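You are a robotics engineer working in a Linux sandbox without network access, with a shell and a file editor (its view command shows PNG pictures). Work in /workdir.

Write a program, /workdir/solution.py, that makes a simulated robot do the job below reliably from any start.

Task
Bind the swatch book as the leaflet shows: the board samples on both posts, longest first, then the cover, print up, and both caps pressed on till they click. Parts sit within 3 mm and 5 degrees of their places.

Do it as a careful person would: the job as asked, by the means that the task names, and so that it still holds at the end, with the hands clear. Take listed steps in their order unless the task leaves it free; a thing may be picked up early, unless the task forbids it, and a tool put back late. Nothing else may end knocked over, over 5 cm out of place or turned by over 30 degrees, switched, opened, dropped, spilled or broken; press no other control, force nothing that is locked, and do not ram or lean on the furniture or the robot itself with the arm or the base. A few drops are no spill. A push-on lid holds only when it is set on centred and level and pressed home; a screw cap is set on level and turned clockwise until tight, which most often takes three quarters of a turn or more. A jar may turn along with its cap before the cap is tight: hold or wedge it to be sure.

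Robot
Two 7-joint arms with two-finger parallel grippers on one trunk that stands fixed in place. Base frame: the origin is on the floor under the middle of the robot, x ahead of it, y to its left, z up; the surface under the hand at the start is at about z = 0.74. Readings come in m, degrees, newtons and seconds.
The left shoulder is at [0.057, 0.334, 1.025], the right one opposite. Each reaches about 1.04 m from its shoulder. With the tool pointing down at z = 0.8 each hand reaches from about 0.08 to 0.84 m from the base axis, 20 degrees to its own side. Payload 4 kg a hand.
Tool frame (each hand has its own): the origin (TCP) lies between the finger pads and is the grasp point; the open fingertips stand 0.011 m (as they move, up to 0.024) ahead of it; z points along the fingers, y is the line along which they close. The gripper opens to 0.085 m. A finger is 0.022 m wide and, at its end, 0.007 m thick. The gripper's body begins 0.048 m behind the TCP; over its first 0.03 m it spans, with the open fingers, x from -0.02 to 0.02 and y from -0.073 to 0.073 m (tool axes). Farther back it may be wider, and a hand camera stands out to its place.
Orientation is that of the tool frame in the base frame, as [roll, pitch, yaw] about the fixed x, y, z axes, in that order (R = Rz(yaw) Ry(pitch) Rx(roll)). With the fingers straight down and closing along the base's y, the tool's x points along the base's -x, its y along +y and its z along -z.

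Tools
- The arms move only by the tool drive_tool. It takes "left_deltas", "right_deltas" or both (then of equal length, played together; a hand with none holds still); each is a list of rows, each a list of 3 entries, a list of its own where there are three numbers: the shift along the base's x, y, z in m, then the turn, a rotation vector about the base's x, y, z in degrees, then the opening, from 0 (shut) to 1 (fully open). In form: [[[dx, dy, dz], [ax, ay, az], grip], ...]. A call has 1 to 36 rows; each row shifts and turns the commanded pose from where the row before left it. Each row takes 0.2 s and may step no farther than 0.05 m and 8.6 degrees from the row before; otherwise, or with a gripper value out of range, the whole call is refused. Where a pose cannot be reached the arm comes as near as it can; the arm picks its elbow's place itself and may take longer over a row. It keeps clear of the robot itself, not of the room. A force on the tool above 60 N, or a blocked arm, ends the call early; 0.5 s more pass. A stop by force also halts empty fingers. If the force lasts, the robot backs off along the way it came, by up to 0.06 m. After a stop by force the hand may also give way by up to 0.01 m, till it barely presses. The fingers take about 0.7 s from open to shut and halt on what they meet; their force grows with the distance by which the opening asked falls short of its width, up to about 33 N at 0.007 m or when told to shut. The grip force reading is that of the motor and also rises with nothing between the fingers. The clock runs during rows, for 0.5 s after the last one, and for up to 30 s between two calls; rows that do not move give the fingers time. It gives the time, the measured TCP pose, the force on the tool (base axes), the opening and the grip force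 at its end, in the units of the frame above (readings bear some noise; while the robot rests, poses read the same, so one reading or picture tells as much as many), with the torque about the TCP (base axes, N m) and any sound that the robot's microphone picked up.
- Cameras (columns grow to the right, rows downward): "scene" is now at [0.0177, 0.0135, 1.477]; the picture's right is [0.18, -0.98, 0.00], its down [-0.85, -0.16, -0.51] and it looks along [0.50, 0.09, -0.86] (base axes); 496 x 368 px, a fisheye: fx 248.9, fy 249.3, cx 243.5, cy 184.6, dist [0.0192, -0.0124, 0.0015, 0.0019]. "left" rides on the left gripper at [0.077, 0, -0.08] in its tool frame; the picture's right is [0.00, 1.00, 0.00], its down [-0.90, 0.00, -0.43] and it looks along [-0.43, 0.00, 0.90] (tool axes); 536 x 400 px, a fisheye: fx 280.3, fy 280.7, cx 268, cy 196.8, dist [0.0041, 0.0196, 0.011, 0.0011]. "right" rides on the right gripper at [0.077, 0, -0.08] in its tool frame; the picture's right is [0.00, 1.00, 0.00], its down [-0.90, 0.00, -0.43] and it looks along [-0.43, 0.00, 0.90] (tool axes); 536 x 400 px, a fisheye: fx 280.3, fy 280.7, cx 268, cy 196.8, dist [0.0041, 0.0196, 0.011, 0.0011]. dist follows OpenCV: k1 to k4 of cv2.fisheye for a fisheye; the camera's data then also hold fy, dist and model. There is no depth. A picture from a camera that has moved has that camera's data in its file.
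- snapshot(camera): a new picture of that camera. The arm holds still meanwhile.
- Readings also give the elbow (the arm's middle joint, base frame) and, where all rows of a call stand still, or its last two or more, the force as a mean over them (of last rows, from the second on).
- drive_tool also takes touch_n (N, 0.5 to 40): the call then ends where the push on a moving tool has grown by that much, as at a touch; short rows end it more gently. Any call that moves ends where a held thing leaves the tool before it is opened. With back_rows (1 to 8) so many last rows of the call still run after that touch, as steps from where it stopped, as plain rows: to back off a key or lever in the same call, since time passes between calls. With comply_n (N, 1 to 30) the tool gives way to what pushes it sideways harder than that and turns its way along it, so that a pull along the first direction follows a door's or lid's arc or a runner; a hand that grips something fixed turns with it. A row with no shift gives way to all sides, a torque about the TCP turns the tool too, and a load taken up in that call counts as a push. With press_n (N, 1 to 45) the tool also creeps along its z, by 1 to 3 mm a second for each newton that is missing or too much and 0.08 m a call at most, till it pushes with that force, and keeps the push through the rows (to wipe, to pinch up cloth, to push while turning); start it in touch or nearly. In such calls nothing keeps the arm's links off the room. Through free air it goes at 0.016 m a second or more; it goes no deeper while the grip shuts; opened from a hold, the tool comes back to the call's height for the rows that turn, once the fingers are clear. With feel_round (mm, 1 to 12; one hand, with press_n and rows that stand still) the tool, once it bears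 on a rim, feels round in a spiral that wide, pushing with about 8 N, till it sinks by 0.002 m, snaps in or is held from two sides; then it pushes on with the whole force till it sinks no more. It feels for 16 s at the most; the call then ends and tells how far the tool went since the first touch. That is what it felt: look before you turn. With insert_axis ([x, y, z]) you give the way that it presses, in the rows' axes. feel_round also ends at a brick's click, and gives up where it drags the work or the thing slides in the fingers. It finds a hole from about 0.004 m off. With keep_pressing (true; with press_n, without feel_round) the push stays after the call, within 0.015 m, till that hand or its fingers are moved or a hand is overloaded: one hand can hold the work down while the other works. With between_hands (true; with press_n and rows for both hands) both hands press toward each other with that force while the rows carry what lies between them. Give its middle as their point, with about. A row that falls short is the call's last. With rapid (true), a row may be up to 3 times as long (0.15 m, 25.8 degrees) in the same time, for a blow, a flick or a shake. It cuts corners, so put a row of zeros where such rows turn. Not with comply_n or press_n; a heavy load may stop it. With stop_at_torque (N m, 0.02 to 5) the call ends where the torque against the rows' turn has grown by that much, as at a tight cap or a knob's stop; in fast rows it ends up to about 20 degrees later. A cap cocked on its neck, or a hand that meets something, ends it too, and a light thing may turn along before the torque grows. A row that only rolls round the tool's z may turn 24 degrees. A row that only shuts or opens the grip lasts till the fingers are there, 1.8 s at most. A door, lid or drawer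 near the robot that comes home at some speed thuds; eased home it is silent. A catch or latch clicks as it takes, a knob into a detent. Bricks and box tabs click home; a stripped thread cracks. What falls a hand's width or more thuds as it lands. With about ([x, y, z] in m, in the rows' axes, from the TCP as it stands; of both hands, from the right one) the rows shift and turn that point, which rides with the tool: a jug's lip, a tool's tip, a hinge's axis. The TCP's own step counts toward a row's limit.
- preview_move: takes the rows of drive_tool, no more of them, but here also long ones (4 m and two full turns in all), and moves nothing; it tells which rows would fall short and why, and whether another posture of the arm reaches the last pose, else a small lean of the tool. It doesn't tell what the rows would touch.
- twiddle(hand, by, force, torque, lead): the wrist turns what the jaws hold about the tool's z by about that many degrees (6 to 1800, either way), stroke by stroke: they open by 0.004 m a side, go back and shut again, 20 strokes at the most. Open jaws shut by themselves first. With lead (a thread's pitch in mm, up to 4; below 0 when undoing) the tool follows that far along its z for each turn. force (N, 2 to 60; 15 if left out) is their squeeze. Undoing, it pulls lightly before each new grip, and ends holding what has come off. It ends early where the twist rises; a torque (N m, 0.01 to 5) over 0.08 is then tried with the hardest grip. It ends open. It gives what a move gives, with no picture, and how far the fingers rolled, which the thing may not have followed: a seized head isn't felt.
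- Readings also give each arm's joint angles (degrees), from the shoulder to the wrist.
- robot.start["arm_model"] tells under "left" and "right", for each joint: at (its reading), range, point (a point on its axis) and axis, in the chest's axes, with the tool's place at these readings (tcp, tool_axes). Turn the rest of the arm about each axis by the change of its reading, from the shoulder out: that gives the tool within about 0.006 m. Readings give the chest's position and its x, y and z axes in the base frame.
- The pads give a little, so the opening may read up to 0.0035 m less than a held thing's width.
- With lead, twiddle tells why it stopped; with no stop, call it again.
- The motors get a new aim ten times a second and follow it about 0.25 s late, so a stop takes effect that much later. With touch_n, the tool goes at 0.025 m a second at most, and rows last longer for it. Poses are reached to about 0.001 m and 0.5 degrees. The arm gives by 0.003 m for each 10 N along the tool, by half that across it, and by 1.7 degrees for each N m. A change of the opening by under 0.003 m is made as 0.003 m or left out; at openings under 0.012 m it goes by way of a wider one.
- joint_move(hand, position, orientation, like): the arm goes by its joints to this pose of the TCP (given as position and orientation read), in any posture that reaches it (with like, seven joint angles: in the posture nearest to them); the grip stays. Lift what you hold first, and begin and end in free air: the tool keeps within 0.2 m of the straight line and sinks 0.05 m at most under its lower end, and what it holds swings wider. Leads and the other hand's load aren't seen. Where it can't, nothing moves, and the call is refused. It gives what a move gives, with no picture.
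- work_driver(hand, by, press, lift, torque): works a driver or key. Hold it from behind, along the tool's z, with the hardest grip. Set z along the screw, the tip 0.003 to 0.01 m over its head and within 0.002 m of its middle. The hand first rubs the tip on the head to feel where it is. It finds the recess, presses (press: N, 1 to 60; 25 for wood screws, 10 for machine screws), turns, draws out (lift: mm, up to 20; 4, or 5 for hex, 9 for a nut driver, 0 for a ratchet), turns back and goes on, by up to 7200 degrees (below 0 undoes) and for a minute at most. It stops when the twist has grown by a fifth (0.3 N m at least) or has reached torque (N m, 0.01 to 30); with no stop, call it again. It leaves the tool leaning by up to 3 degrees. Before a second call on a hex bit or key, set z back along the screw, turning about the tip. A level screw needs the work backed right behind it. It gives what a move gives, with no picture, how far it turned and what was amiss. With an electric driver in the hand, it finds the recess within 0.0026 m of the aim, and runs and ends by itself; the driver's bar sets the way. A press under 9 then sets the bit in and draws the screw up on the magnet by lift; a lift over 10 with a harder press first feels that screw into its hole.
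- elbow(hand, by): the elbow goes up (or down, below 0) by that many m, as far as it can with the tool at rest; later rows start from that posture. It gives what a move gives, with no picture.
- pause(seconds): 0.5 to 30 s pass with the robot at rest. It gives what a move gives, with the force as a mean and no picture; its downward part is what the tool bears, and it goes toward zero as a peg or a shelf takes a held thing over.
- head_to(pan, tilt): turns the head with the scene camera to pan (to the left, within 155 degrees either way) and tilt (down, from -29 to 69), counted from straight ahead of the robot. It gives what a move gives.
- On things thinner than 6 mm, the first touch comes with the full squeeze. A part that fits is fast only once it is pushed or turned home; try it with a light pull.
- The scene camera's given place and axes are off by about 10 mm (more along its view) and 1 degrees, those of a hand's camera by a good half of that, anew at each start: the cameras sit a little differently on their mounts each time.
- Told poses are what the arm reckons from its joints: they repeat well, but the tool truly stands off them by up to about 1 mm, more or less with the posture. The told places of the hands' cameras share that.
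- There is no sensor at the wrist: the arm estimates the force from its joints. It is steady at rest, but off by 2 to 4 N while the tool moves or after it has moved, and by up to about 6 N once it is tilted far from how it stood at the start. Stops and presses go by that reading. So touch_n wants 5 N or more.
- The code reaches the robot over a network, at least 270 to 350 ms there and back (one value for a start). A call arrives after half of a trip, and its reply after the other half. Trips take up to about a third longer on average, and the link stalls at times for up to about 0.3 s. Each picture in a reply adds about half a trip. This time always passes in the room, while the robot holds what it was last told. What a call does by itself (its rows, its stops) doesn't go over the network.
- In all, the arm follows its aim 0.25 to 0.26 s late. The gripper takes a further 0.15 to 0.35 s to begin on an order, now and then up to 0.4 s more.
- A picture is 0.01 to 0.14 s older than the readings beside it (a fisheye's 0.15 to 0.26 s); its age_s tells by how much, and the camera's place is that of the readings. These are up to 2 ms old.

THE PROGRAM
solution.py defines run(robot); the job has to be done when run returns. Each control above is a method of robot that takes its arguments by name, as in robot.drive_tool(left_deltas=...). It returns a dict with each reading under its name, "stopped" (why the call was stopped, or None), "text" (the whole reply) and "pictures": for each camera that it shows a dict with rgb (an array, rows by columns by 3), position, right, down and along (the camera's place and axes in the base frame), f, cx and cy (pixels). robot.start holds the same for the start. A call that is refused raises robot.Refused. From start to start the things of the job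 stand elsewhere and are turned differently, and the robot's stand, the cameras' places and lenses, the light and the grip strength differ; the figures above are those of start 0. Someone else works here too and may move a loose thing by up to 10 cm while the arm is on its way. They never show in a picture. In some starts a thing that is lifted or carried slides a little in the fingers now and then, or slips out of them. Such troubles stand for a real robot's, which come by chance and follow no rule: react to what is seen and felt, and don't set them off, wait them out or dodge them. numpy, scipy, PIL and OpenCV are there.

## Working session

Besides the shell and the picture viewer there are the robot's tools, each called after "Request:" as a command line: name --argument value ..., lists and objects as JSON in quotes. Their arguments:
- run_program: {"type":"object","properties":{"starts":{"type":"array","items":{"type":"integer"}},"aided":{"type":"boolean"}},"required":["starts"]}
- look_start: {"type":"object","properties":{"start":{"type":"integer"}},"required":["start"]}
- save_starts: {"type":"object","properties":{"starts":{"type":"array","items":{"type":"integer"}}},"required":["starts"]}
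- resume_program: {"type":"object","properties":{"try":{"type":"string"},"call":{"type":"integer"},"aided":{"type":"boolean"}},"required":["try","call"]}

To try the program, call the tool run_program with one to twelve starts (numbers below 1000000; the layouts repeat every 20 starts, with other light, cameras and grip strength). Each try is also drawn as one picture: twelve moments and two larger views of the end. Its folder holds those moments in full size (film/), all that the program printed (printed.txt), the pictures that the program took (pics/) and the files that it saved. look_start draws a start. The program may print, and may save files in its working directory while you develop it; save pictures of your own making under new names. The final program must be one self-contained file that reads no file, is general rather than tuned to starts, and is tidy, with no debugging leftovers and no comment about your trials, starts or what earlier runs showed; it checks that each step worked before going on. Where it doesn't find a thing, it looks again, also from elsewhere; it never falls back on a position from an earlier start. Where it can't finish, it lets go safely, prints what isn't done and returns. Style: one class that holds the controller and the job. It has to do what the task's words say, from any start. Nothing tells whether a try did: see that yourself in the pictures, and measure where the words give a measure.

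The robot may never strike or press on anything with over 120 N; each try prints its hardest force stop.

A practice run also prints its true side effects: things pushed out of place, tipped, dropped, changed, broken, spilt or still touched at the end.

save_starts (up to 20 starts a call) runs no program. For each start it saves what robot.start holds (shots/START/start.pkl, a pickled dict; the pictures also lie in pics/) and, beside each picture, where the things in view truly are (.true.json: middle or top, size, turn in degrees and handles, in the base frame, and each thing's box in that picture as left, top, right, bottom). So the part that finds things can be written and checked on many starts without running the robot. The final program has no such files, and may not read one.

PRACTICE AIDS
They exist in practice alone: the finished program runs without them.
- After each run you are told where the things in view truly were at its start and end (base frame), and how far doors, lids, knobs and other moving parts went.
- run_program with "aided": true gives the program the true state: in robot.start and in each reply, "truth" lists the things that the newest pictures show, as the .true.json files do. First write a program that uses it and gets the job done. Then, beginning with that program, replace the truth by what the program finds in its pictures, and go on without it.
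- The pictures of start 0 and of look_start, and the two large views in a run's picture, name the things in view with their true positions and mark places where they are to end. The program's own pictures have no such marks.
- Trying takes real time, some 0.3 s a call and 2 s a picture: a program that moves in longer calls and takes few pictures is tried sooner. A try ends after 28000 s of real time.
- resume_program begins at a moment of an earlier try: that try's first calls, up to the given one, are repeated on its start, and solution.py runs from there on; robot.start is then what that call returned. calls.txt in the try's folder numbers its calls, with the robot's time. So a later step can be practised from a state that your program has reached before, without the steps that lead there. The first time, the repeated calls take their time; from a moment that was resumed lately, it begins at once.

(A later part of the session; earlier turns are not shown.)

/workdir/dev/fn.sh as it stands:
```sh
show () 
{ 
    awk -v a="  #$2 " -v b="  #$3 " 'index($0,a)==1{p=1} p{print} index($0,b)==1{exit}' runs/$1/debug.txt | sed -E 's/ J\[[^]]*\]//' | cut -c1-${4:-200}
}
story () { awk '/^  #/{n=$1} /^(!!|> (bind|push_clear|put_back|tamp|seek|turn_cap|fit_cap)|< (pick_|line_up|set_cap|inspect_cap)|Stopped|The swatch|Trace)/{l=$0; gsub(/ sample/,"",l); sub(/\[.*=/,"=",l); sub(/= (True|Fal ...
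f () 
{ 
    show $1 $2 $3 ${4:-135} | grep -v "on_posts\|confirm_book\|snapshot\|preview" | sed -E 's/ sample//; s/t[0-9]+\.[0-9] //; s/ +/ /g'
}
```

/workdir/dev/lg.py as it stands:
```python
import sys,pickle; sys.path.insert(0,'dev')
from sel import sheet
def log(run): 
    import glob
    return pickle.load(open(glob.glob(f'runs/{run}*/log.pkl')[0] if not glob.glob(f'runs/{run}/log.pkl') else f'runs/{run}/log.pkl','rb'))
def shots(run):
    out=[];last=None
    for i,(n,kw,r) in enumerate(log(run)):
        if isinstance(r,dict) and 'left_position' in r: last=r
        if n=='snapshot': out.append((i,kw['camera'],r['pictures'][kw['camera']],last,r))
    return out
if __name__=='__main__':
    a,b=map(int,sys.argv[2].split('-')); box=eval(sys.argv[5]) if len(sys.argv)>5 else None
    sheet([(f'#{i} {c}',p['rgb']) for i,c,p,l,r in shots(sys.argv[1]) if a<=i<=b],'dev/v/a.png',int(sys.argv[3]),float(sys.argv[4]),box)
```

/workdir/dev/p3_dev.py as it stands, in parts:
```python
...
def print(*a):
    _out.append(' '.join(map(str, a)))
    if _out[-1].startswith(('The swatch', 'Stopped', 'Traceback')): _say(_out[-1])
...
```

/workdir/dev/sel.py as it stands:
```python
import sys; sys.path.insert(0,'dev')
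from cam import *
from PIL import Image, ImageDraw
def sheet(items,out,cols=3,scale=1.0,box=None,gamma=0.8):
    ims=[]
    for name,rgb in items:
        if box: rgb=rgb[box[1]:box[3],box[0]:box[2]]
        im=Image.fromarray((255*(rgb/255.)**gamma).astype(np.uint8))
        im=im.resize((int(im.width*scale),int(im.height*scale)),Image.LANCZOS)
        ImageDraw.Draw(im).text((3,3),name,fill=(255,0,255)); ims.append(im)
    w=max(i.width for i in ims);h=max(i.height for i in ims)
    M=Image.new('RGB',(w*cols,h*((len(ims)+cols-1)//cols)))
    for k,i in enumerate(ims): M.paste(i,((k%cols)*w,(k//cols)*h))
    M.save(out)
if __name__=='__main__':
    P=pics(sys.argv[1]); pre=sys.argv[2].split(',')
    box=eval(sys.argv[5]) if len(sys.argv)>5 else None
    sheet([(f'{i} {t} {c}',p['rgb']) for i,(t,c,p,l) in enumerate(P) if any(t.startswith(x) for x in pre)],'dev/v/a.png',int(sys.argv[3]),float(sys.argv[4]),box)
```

Request:
run_program --starts '[26,9,12,13,15,17]' --aided true

```text
start 26: the program ran to its end; ended at 345 s after 185 calls; force stops 0; side effects: none; picture: runs/019_start26/film.png
truly, at the start (base frame, m): honeycomb board sample middle [0.347, 0.35, 0.761], turned -88.0 degrees; double wall board sample middle [0.547, 0.35, 0.759], turned -92.0 degrees; foam board sample middle [0.347, -0.15, 0.758], turned -89.0 degrees; red flute board sample middle [0.547, -0.15, 0.758], turned -91.0 degrees; grey chip board sample middle [0.447, 0.35, 0.758], turned -87.0 degrees; gold foil board sample middle [0.447, -0.15, 0.758], turned -93.0 degrees; swatch book cover middle [0.337, 0.13, 0.758], turned -90.0 degrees; post cap middle [0.409, 0.146, 0.755], turned 8.0 degrees; post cap middle [0.256, 0.201, 0.747], turned -46.0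 degrees; swatch work board middle [0.447, 0.1, 0.748], turned -90.0 degrees; swatch book back middle [0.497, 0.1, 0.777], turned -90.0 degrees; swatch book leaflet middle [0.761, 0.152, 0.873], turned -85.0 degrees
truly, at the end (base frame, m): honeycomb board sample middle [0.448, 0.062, 0.758], turned -90.0 degrees; double wall board sample middle [0.547, 0.35, 0.759], turned -92.0 degrees; foam board sample middle [0.347, -0.15, 0.758], turned -89.0 degrees; red flute board sample middle [0.547, -0.15, 0.758], turned -91.0 degrees; grey chip board sample middle [0.447, 0.35, 0.758], turned -87.0 degrees; gold foil board sample middle [0.447, -0.15, 0.758], turned -93.0 degrees; swatch book cover middle [0.337, 0.13, 0.758], turned -90.0 degrees; swatch work board middle [0.447, 0.1, 0.748], turned -90.0 degrees; swatch book back middle [0.497, 0.1, 0.777], turned -90.0 degrees
Stopped: the honeycomb sample wouldn't go onto the posts. Not done: the honeycomb sample on the posts, the double wall sample on the posts, the foam sample on the posts, the red flute sample on the posts, the grey chip sample on the posts, the gold foil sample on the posts, the cover on the posts, the first cap pressed home, the second cap pressed home.

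start 9: the program ran to its end; ended at 817 s after 501 calls; force stops 0; side effects: none; picture: runs/019_start9/film.png
truly, at the start (base frame, m): honeycomb board sample middle [0.397, 0.25, 0.761], turned -88.0 degrees; double wall board sample middle [0.597, 0.25, 0.759], turned -92.0 degrees; foam board sample middle [0.397, -0.25, 0.758], turned -89.0 degrees; red flute board sample middle [0.597, -0.25, 0.758], turned -91.0 degrees; grey chip board sample middle [0.497, 0.25, 0.758], turned -87.0 degrees; gold foil board sample middle [0.497, -0.25, 0.758], turned -93.0 degrees; swatch book cover middle [0.387, 0.03, 0.758], turned -90.0 degrees; post cap middle [0.606, 0.063, 0.755], turned 145.0 degrees; post cap middle [0.634, -0.044, 0.755], turned -132.0 degrees; swatch work board middle [0.497, 0.0, 0.748], turned -90.0 degrees; swatch book back middle [0.547, 0.0, 0.777], turned -90.0 degrees; swatch book leaflet middle [0.817, 0.103, 0.873], turned -94.0 degrees
truly, at the end (base frame, m): honeycomb board sample middle [0.549, 0.0, 0.761], turned -90.0 degrees; double wall board sample middle [0.548, 0.012, 0.769], turned -90.0 degrees; foam board sample middle [0.549, 0.025, 0.775], turned -89.0 degrees; red flute board sample middle [0.55, 0.038, 0.78], turned -89.0 degrees; grey chip board sample middle [0.549, 0.048, 0.783], turned -90.0 degrees; gold foil board sample middle [0.549, 0.06, 0.787], turned -90.0 degrees; swatch book cover middle [0.55, 0.074, 0.792], turned -91.0 degrees; post cap middle [0.549, 0.047, 0.804], turned 98.0 degrees; yellow t-shirt middle [0.552, 0.709, 0.77], its own corners (two of the hem, then the upper outer ends) [[0.521, 0.696, 0.751], [0.546, 0.692, 0.741], [0.611, 0.624, 0.741], [0.528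, 0.809, 0.742]], the middle of its top edge [0.597, 0.726, 0.742], 22% lying open
The swatch book is bound.

start 12: the program ran to its end; ended at 1358 s after 732 calls; force stops 0; side effects: none; picture: runs/019_start12/film.png
truly, at the start (base frame, m): honeycomb board sample middle [0.347, 0.35, 0.761], turned -88.0 degrees; double wall board sample middle [0.547, 0.35, 0.759], turned -92.0 degrees; foam board sample middle [0.347, -0.15, 0.758], turned -89.0 degrees; red flute board sample middle [0.547, -0.15, 0.758], turned -91.0 degrees; grey chip board sample middle [0.447, 0.35, 0.758], turned -87.0 degrees; gold foil board sample middle [0.447, -0.15, 0.758], turned -93.0 degrees; swatch book cover middle [0.337, 0.13, 0.758], turned -90.0 degrees; post cap middle [0.415, 0.153, 0.755], turned -86.0 degrees; post cap middle [0.278, -0.075, 0.747], turned 40.0 degrees; swatch book back middle [0.497, 0.1, 0.777], turned -90.0 degrees; swatch work board middle [0.447, 0.1, 0.748], turned -90.0 degrees; swatch book leaflet middle [0.751, 0.148, 0.873], turned -97.0 degrees
truly, at the end (base frame, m): honeycomb board sample middle [0.498, 0.099, 0.761], turned -90.0 degrees; double wall board sample middle [0.499, 0.11, 0.769], turned -90.0 degrees; foam board sample middle [0.499, 0.123, 0.775], turned -90.0 degrees; red flute board sample middle [0.499, 0.136, 0.78], turned -90.0 degrees; grey chip board sample middle [0.499, 0.147, 0.783], turned -90.0 degrees; gold foil board sample middle [0.499, 0.159, 0.787], turned -90.0 degrees; swatch book cover middle [0.499, 0.172, 0.792], turned -90.0 degrees; post cap middle [0.498, 0.145, 0.804], turned -54.0 degrees; post cap middle [0.498, 0.201, 0.804], turned 48.0 degrees; swatch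 work board middle [0.447, 0.1, 0.748], turned -90.0 degrees; swatch book back middle [0.498, 0.099, 0.777], turned -90.0 degrees
The swatch book is bound.

start 13: the program ran to its end; ended at 843 s after 491 calls; force stops 0; side effects: none; picture: runs/019_start13/film.png
truly, at the start (base frame, m): honeycomb board sample middle [0.347, 0.2, 0.761], turned -88.0 degrees; double wall board sample middle [0.547, 0.2, 0.759], turned -92.0 degrees; foam board sample middle [0.347, -0.3, 0.758], turned -89.0 degrees; red flute board sample middle [0.547, -0.3, 0.758], turned -91.0 degrees; grey chip board sample middle [0.447, 0.2, 0.758], turned -87.0 degrees; gold foil board sample middle [0.447, -0.3, 0.758], turned -93.0 degrees; swatch book cover middle [0.337, -0.02, 0.758], turned -90.0 degrees; post cap middle [0.446, 0.01, 0.755], turned -175.0 degrees; post cap middle [0.444, -0.147, 0.755], turned 105.0 degrees; swatch book back middle [0.497, -0.05, 0.777], turned -90.0 degrees; swatch work board middle [0.447, -0.05, 0.748], turned -90.0 degrees; swatch book leaflet middle [0.765, -0.169, 0.873], turned -85.0 degrees
truly, at the end (base frame, m): honeycomb board sample middle [0.497, -0.05, 0.761], turned -89.0 degrees; double wall board sample middle [0.497, -0.039, 0.769], turned -89.0 degrees; foam board sample middle [0.497, -0.027, 0.775], turned -90.0 degrees; red flute board sample middle [0.496, -0.014, 0.78], turned -90.0 degrees; grey chip board sample middle [0.496, -0.002, 0.783], turned -90.0 degrees; gold foil board sample middle [0.495, 0.01, 0.787], turned -89.0 degrees; swatch book cover middle [0.495, 0.024, 0.792], turned -89.0 degrees; post cap middle [0.496, -0.004, 0.804], turned 155.0 degrees; post cap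 middle [0.495, 0.052, 0.804], turned -178.0 degrees; yellow t-shirt middle [0.501, 0.659, 0.77], its own corners (two of the hem, then the upper outer ends) [[0.471, 0.647, 0.751], [0.496, 0.642, 0.741], [0.561, 0.574, 0.741], [0.477, 0.76, 0.742]], the middle of its top edge [0.547, 0.677, 0.742], 22% lying open
The swatch book is bound.

start 15: the program ran to its end; ended at 490 s after 257 calls; force stops 0; side effects: none; picture: runs/019_start15/film.png
truly, at the start (base frame, m): honeycomb board sample middle [0.397, 0.25, 0.761], turned -88.0 degrees; double wall board sample middle [0.597, 0.25, 0.759], turned -92.0 degrees; foam board sample middle [0.397, -0.25, 0.758], turned -89.0 degrees; red flute board sample middle [0.597, -0.25, 0.758], turned -91.0 degrees; grey chip board sample middle [0.497, 0.25, 0.758], turned -87.0 degrees; gold foil board sample middle [0.497, -0.25, 0.758], turned -93.0 degrees; swatch book cover middle [0.387, 0.03, 0.758], turned -90.0 degrees; post cap middle [0.469, -0.015, 0.755], turned 70.0 degrees; post cap middle [0.391, -0.129, 0.755], turned -146.0 degrees; swatch book back middle [0.547, 0.0, 0.777], turned -90.0 degrees; swatch work board middle [0.497, 0.0, 0.748], turned -90.0 degrees; swatch book leaflet middle [0.823, -0.086, 0.873], turned -100.0 degrees
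truly, at the end (base frame, m): honeycomb board sample middle [0.551, -0.001, 0.761], turned -89.0 degrees; double wall board sample middle [0.551, 0.011, 0.769], turned -89.0 degrees; foam board sample middle [0.549, 0.022, 0.775], turned -89.0 degrees; red flute board sample middle [0.607, -0.081, 0.75], turned -89.0 degrees; grey chip board sample middle [0.497, 0.25, 0.758], turned -87.0 degrees; gold foil board sample middle [0.497, -0.25, 0.758], turned -93.0 degrees; swatch book cover middle [0.387, 0.03, 0.758], turned -90.0 degrees; post cap middle [0.391, -0.129, 0.755], turned -146.0 degrees; yellow t-shirt middle [0.551, 0.709, 0.77], its own corners (two of the hem, then the upper outer ends) [[0.521, 0.697, 0.751], [0.546, 0.692, 0.741], [0.611, 0.624, 0.741], [0.527, 0.81, 0.742]], the middle of its top edge [0.597, 0.727, 0.742], 22% lying open
Stopped: the red flute sample lies where the fingers can't take it. Not done: the red flute sample on the posts, the grey chip sample on the posts, the gold foil sample on the posts, the cover on the posts, the first cap pressed home, the second cap pressed home.

start 17: the program ran to its end; ended at 980 s after 548 calls; force stops 0; side effects: none; picture: runs/019_start17/film.png
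truly, at the start (base frame, m): honeycomb board sample middle [0.397, 0.25, 0.761], turned -88.0 degrees; double wall board sample middle [0.597, 0.25, 0.759], turned -92.0 degrees; foam board sample middle [0.397, -0.25, 0.758], turned -89.0 degrees; red flute board sample middle [0.597, -0.25, 0.758], turned -91.0 degrees; grey chip board sample middle [0.497, 0.25, 0.758], turned -87.0 degrees; gold foil board sample middle [0.497, -0.25, 0.758], turned -93.0 degrees; swatch book cover middle [0.387, 0.03, 0.758], turned -90.0 degrees; post cap middle [0.444, 0.056, 0.755], turned 6.0 degrees; post cap middle [0.325, -0.293, 0.747], turned 19.0 degrees; swatch book back middle [0.547, 0.0, 0.777], turned -90.0 degrees; swatch work board middle [0.497, 0.0, 0.748], turned -90.0 degrees; swatch book leaflet middle [0.8, 0.007, 0.873], turned -85.0 degrees
truly, at the end (base frame, m): honeycomb board sample middle [0.547, 0.0, 0.761], turned -90.0 degrees; double wall board sample middle [0.549, 0.012, 0.769], turned -90.0 degrees; foam board sample middle [0.548, 0.024, 0.775], turned -90.0 degrees; red flute board sample middle [0.549, 0.037, 0.78], turned -90.0 degrees; grey chip board sample middle [0.549, 0.048, 0.783], turned -89.0 degrees; gold foil board sample middle [0.548, 0.06, 0.787], turned -90.0 degrees; swatch book cover middle [0.548, 0.074, 0.792], turned -90.0 degrees; yellow t-shirt middle [0.551, 0.709, 0.77], its own corners (two of the hem, then the upper outer ends) [[0.521, 0.697, 0.751], [0.546, 0.692, 0.741], [0.611, 0.624, 0.741], [0.527, 0.81, 0.742]], the middle of its top edge [0.597, 0.727, 0.742], 22% lying open
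The swatch book is bound.
```

```bash
cd /workdir; . dev/fn.sh; for s in 26 15; do story 019_start$s; done; f 019_start26 54 100 140 | cut -c1-140; python3 dev/lg.py 019_start26 54-100 4 0.75
```

```text
#38 bind ;#48 pick  True;#50 !! DROP honeycomb at 50;#54 line_up False;#58 push_clear;#65 pick  False;#74 pick  False;#84 pick  False;#93 pick  False;#102 pick  False;#111 pick  False;#120 pick  False;#129 pick  False;#138 pick  False;#147 pick  False;#156 pick  False;#165 pick  False;#175 pick  False;#184 pick  False;#184 Stopped: the honeycomb wouldn't go onto ;
#38 bind ;#49 pick  True;#49 !! DROP honeycomb at 160;#53 line_up False;#65 put_back ;#69 pick  False;#79 pick  True;#86 line_up True;#92 bind ;#102 pick Tru;#104 !! DROP double wall at 16;#108 line_up False;#114 push_clear;#122 pick Fal;#135 put_back ;#139 pick Fal;#149 pick Tru;#156 line_up True;#162 bind ;#173 pick  True;#173 !! DROP foam at 190;#177 line_up False;#189 put_back ;#193 pick  False;#203 pick  True;#208 line_up True;#214 bind ;#224 pick  True;#226 !! DROP red flute at 10;#230 line_up False;#234 push_clear;#242 pick  False;#254 pick  False;#256 push_clear;#256 Stopped: the red flute lies where the fi;
 #54 l [451.4 159.3 860.3] [179.9 0.3 90.7] F[ 1.7 1. -1.6] gap 62.4 
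< line_up ([0.0, 0.0, 59.0] h0.0 l0.0) = False [498.2, 173.9, 748.0] h-89.9 l0.0
 #55 l [452. 158.5 881.4] [-179.9 -0.2 90.2] F[ 1.3 0.8 -0.7] gap 62.0 
< find (honeycomb, view) = [452.6, 160.2, 751.9] h-90.6 l7.1 e0.99 r1.00 s0.99 m0.12 
 #57 l [452.4 160.8 840. ] [-179.9 -0.2 89.7] F[-0.2 -1.1 -0.9] gap 62.4 
< find (honeycomb, view) = [452.4, 159.7, 750.8] h-90.6 l2.8 e1.00 r0.80 s0.78 m0.15 
< caps_in (view) = ([410.1 146. 756.3]) 
> push_clear (honeycomb, (([410.1, 146.0, 756.3] h0.0 l0.0, [-10. -10. -10.], [10. 10. 10.])))
 #59 l [444.7 217.4 840.4] [179.5 0.3 89. ] F[ 1. -1.3 -1. ] gap 0.0 
 #60 l [444.2 217.6 840.4] [-179.8 0. 89.5] F[ 1.6 -0.9 -1. ] gap 0.0 
 #61 l [444.8 218.6 807.6] [-179.8 0. 89.6] F[0.2 0.2 0.1] gap 0.0 {'touch_n': 6} 
 #62 l [445.1 217.5 809. ] [-179.9 0. 89.5] F[ 0.5 0.9 -0.2] gap 0.0 
 #63 l [443.8 217.7 773.5] [179.7 -0.1 89.1] F[ 2.2 -0.4 0.1] gap 0.0 {'touch_n': 6} 
 #64 l [444.5 188.8 772.9] [-179.8 -0.1 89.6] F[ 1. -0.9 -0.5] gap 0.0 {'touch_n': 6} 
 #65 l [443.9 188.8 841.2] [-179.8 0. 89.6] F[ 1.2 1. -1.8] gap 0.0 
< push_clear (honeycomb, (([410.1, 146.0, 756.3] h0.0 l0.0, [-10. -10. -10.], [10. 10. 10.]))) = None 
< pick_board (honeycomb, view) = False 
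 #66 l [452.9 130.4 839.2] [179.8 0. 89.1] F[-0.3 0.7 -1. ] gap 62.4 
< find (honeycomb, view) = [449.1, 134.0, 749.9] h-90.0 l2.8 e1.00 r0.78 s0.79 m0.15 
< caps_in (view) = () 
 #69 l [448.6 -41. 839.9] [-179.8 0.2 90.3] F[ 1.5 1.7 -1.1] gap 62.4 
 #70 l [449.5 -40. 803.1] [-179.8 0.3 90.3] F[ 1. -0.7 -0.4] gap 62.4 {'touch_n': 6} 
 #71 l [449.1 -41.1 802.8] [179.8 0.1 89.8] F[ 1.3 0.1 -1. ] gap 62.4 
 #72 l [448.9 -40.9 767.5] [179.8 0.1 89.8] F[-0.4 0.7 -1.8] gap 62.4 {'touch_n': 6} 
 #74 l [448.8 -40.4 841.1] [179.7 0.2 89.8] F[ 0.8 -0.6 -0.6] gap 62.4 
< pick_board (honeycomb, view) = False 
 #75 l [448.3 133.7 839.6] [-179.8 0.2 90.3] F[ 0.6 0.3 -0.7] gap 62.4 
< find (honeycomb, view) = [449.3, 134.1, 750.4] h-90.0 l2.9 e1.00 r0.88 s0.78 m0.15 
< caps_in (view) = () 
 #78 l [450. -40.7 838.8] [-179.8 0.1 90.2] F[ 1.1 -1.9 -0.4] gap 62.4 
 #79 l [448.8 -41. 803.7] [-180. 0. 89.9] F[ 0. -0.3 0.9] gap 62.4 {'touch_n': 6} 
 #80 l [450. -40.5 803.9] [-180. 0. 89.9] F[-0.3 -0.3 0.9] gap 62.4 
 #81 l [449. -40.9 802.8] [179.8 0.5 89.9] F[-0.5 0. -0.1] gap 62.4 
 #82 l [448.4 -41. 769. ] [180. 0. 90.4] F[ 0.4 -0.2 0.5] gap 62.4 {'touch_n': 6} 
 #84 l [449.2 -40.9 840.4] [179.9 0. 90.4] F[ 0.3 0.8 -1.6] gap 62.4 
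< pick_board (honeycomb, view) = False 
 #85 l [449. 134.5 839.8] [179.9 0.2 89.9] F[ 0.7 0.7 -1.4] gap 62.4 
< find (honeycomb, view) = [449.2, 133.8, 750.6] h-90.0 l3.0 e1.00 r0.85 s0.78 m0.14 
< caps_in (view) = () 
 #88 l [448.7 -41.7 840.2] [179.9 0.1 89.9] F[ 0.2 -1.2 -1.1] gap 62.4 
 #89 l [449.3 -40.6 803.2] [-179.7 0.2 90.3] F[-0.5 2.2 -0.2] gap 62.4 {'touch_n': 6} 
 #90 l [449. -41.2 804.1] [-180. 0.1 90. ] F[-0.3 2.2 -0.3] gap 62.4 
 #91 l [449. -40.7 769. ] [-180. 0. 90.] F[0.5 0.1 0.6] gap 62.4 {'touch_n': 6} 
 #93 l [449.4 -40.7 840. ] [-180. 0.1 90. ] F[ 1.8 -0.1 -0.7] gap 62.4 
< pick_board (honeycomb, view) = False 
 #94 l [448.3 133.7 840.3] [-180. 0.1 90. ] F[ 1. 0. -0.2] gap 62.4 
< find (honeycomb, view) = [449.2, 133.8, 750.4] h-90.0 l3.0 e1.00 r0.85 s0.78 m0.14 
< caps_in (view) = () 
 #97 l [450.2 -41.5 840.4] [-180. 0. 90.] F[ 1. 0.8 -2.2] gap 62.4 
 #98 l [449. -40.6 803.6] [179.9 0.4 90. ] F[ 1.4 -0.3 -0.6] gap 62.4 {'touch_n': 6} 
 #99 l [448.9 -40.7 803.7] [179.9 0.5 90. ] F[ 1.4 -0.3 -0.5] gap 62.4 
 #100 l [448.7 -40.9 768.1] [-180. 0. 90.] F[-0.2 0.5 -1.1] gap 62.4 {'touch_n': 6} 
```

View /workdir/dev/v/a.png

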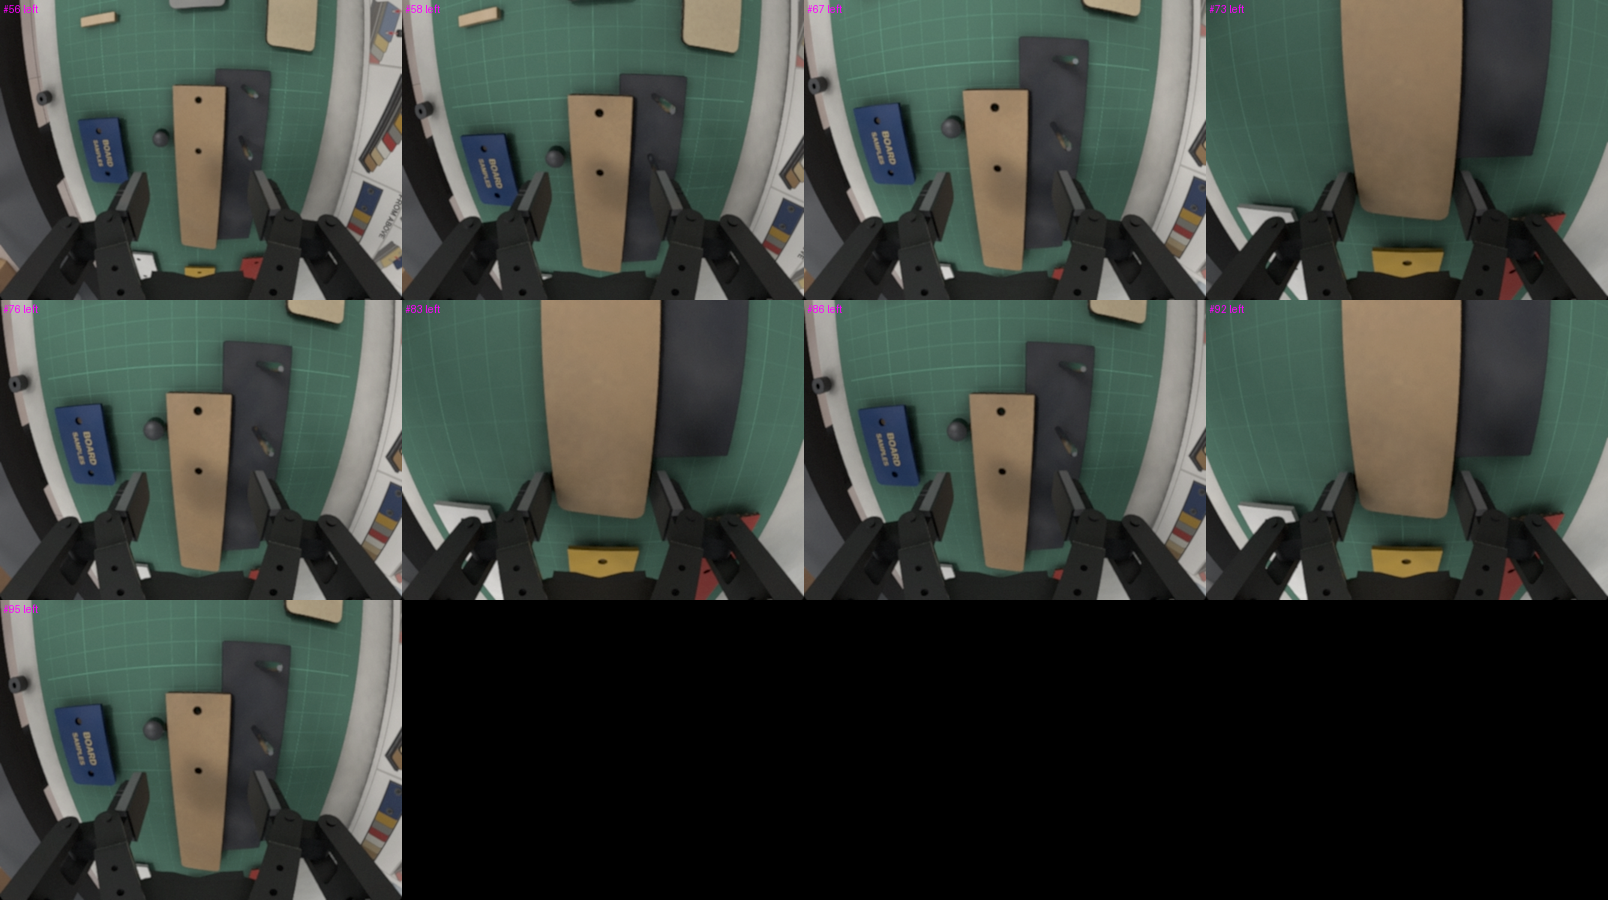

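```bash
cd /workdir; . dev/fn.sh; f 019_start15 230 257 140 | cut -c1-150; python3 dev/lg.py 019_start15 230-257 3 0.9; python3 - <<'E'
import sys; sys.path.insert(0,'dev'); import lg
for i,(n,kw,r) in enumerate(lg.log('019_start15')):
    if n=='snapshot' and 230<i<257: print(i,[(t['centre'],t['yaw'],t['tilt']) for t in r['truth'] if 'red' in t['name']])
E
```

```text
 #230 r [558.4 68.4 859.4] [179. -0.1 91.2] F[-0.4 1.3 -0.1] gap 62.4 
< line_up ([0.0, 0.0, 59.0] h0.0 l0.0) = False [549.1, 72.5, 748.0] h-89.1 l0.0
 #231 r [558.6 67.9 875.5] [-179.9 -0.2 91.2] F[-0.8 0. -0.4] gap 62.4 
< find (red flute, view) = [594.0, 70.7, 762.3] h-89.4 l39.0 e0.98 r0.85 s0.90 m0.14 
 #233 r [593.4 71.2 839.4] [-179.8 -0.1 90.2] F[ 0.3 1.4 -0.3] gap 62.4 
< find (red flute, view) = [593.5, 70.6, 762.3] h-89.3 l38.2 e0.97 r0.93 s1.00 m0.15 
< caps_in (view) = () 
> push_clear (red flute, ())
 #235 r [ 400.2 -419.8 1020.7] [-180. 0. 90.2] F[-0.7 2. 0.3] gap 62.4 
 #236 l [603.3 129.8 839.3] [180. 0. 90.4] F[ 1.7 -2. -0.9] gap 0.0 
 #237 l [603.4 130.1 839.8] [179.9 0. 90.9] F[ 1.4 -2. -0.9] gap 0.0 
 #238 l [603.7 130.2 807.4] [180. 0. 90.9] F[ 2.2 -1.8 -1.2] gap 0.0 {'touch_n': 6} 
 #239 l [602.7 129.2 808.1] [179.9 0. 90.9] F[ 2.6 -1.9 -1.7] gap 0.0 
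 #240 l [603. 130.6 773.3] [-179.9 0. 90.4] F[ 1.7 -1.1 0.2] gap 0.0 {'touch_n': 6} 
 #241 l [606. 10.7 773.1] [-180. 0. 90.4] F[ 0.6 -0.8 -0.6] gap 0.0 {'touch_n': 6} 
 #242 l [606.5 10.7 839.8] [-180. 0. 90.5] F[ 1.5 -0.4 -0.6] gap 0.0 
< push_clear (red flute, ()) = None 
< pick_board (red flute, view) = False 
 #243 l [ 398.9 420.3 1019.6] [-180. 0. 90.5] F[ 1.3 -1.3 -1.3] gap 0.0 
 #244 r [596.3 -47.8 839. ] [179.8 0.2 90.6] F[-0.8 0.2 0.1] gap 62.4 
< find (red flute, view) = [607.7, -43.6, 747.5] h-89.8 l0.6 e0.83 r0.93 s0.89 m0.31 
 #246 r [607.1 -43.2 840.1] [-179.7 0.1 90.1] F[-1.8 1.5 0.2] gap 62.4 
< find (red flute, view) = [607.9, -43.6, 747.6] h-89.8 l0.5 e0.83 r0.93 s1.00 m0.34 
< caps_in (view) = ([471.5 -14. 757.8]) 
 #249 r [ 608.5 -143.4 840. ] [179.6 0.1 90.2] F[-0.6 0.3 0.2] gap 62.4 
 #250 r [ 608.4 -143.1 802. ] [-179.9 0. 90.2] F[-0.3 0.7 1.8] gap 62.4 {'touch_n': 6} 
 #251 r [ 608.4 -143.1 802. ] [-179.8 0.5 90.2] F[-0.3 1.2 1.3] gap 62.4 
 #252 r [ 608.2 -142.5 767.1] [-179.8 0.5 90.2] F[-1.1 0.7 2. ] gap 62.4 {'touch_n': 6} 
 #254 r [ 608.4 -142.4 840.1] [179.9 0.4 90.2] F[-1.1 2.1 0.2] gap 62.4 
< pick_board (red flute, view) = False 
 #255 r [607.5 -43.3 839.1] [-180. -0.1 90.3] F[-1. 0.1 0.8] gap 62.4 
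< find (red flute, view) = [607.6, -43.5, 747.6] h-89.8 l0.3 e0.86 r0.95 s0.88 m0.30 
< caps_in (view) = ([471. -14.1 757.5]) 
> push_clear (red flute, (([471.0, -14.1, 757.5] h0.0 l0.0, [-10. -10. -10.], [10. 10. 10.])))
Stopped: the red flute lies where the fingers can't take it. Not done: the red flute sample on the posts, the grey chip sample on the
 #257 r [ 399.4 -420.7 1020.5] [-180. -0.2 90.3] F[-0.6 1.7 0.5] gap 62.4 
232 [([0.594, 0.034, 0.766], -89.0, 38)]
234 [([0.594, 0.034, 0.766], -89.0, 38)]
245 [([0.607, -0.081, 0.75], -89.0, 0)]
247 [([0.607, -0.081, 0.75], -89.0, 0)]
253 [([0.607, -0.081, 0.75], -89.0, 0)]
256 [([0.607, -0.081, 0.75], -89.0, 0)]
```

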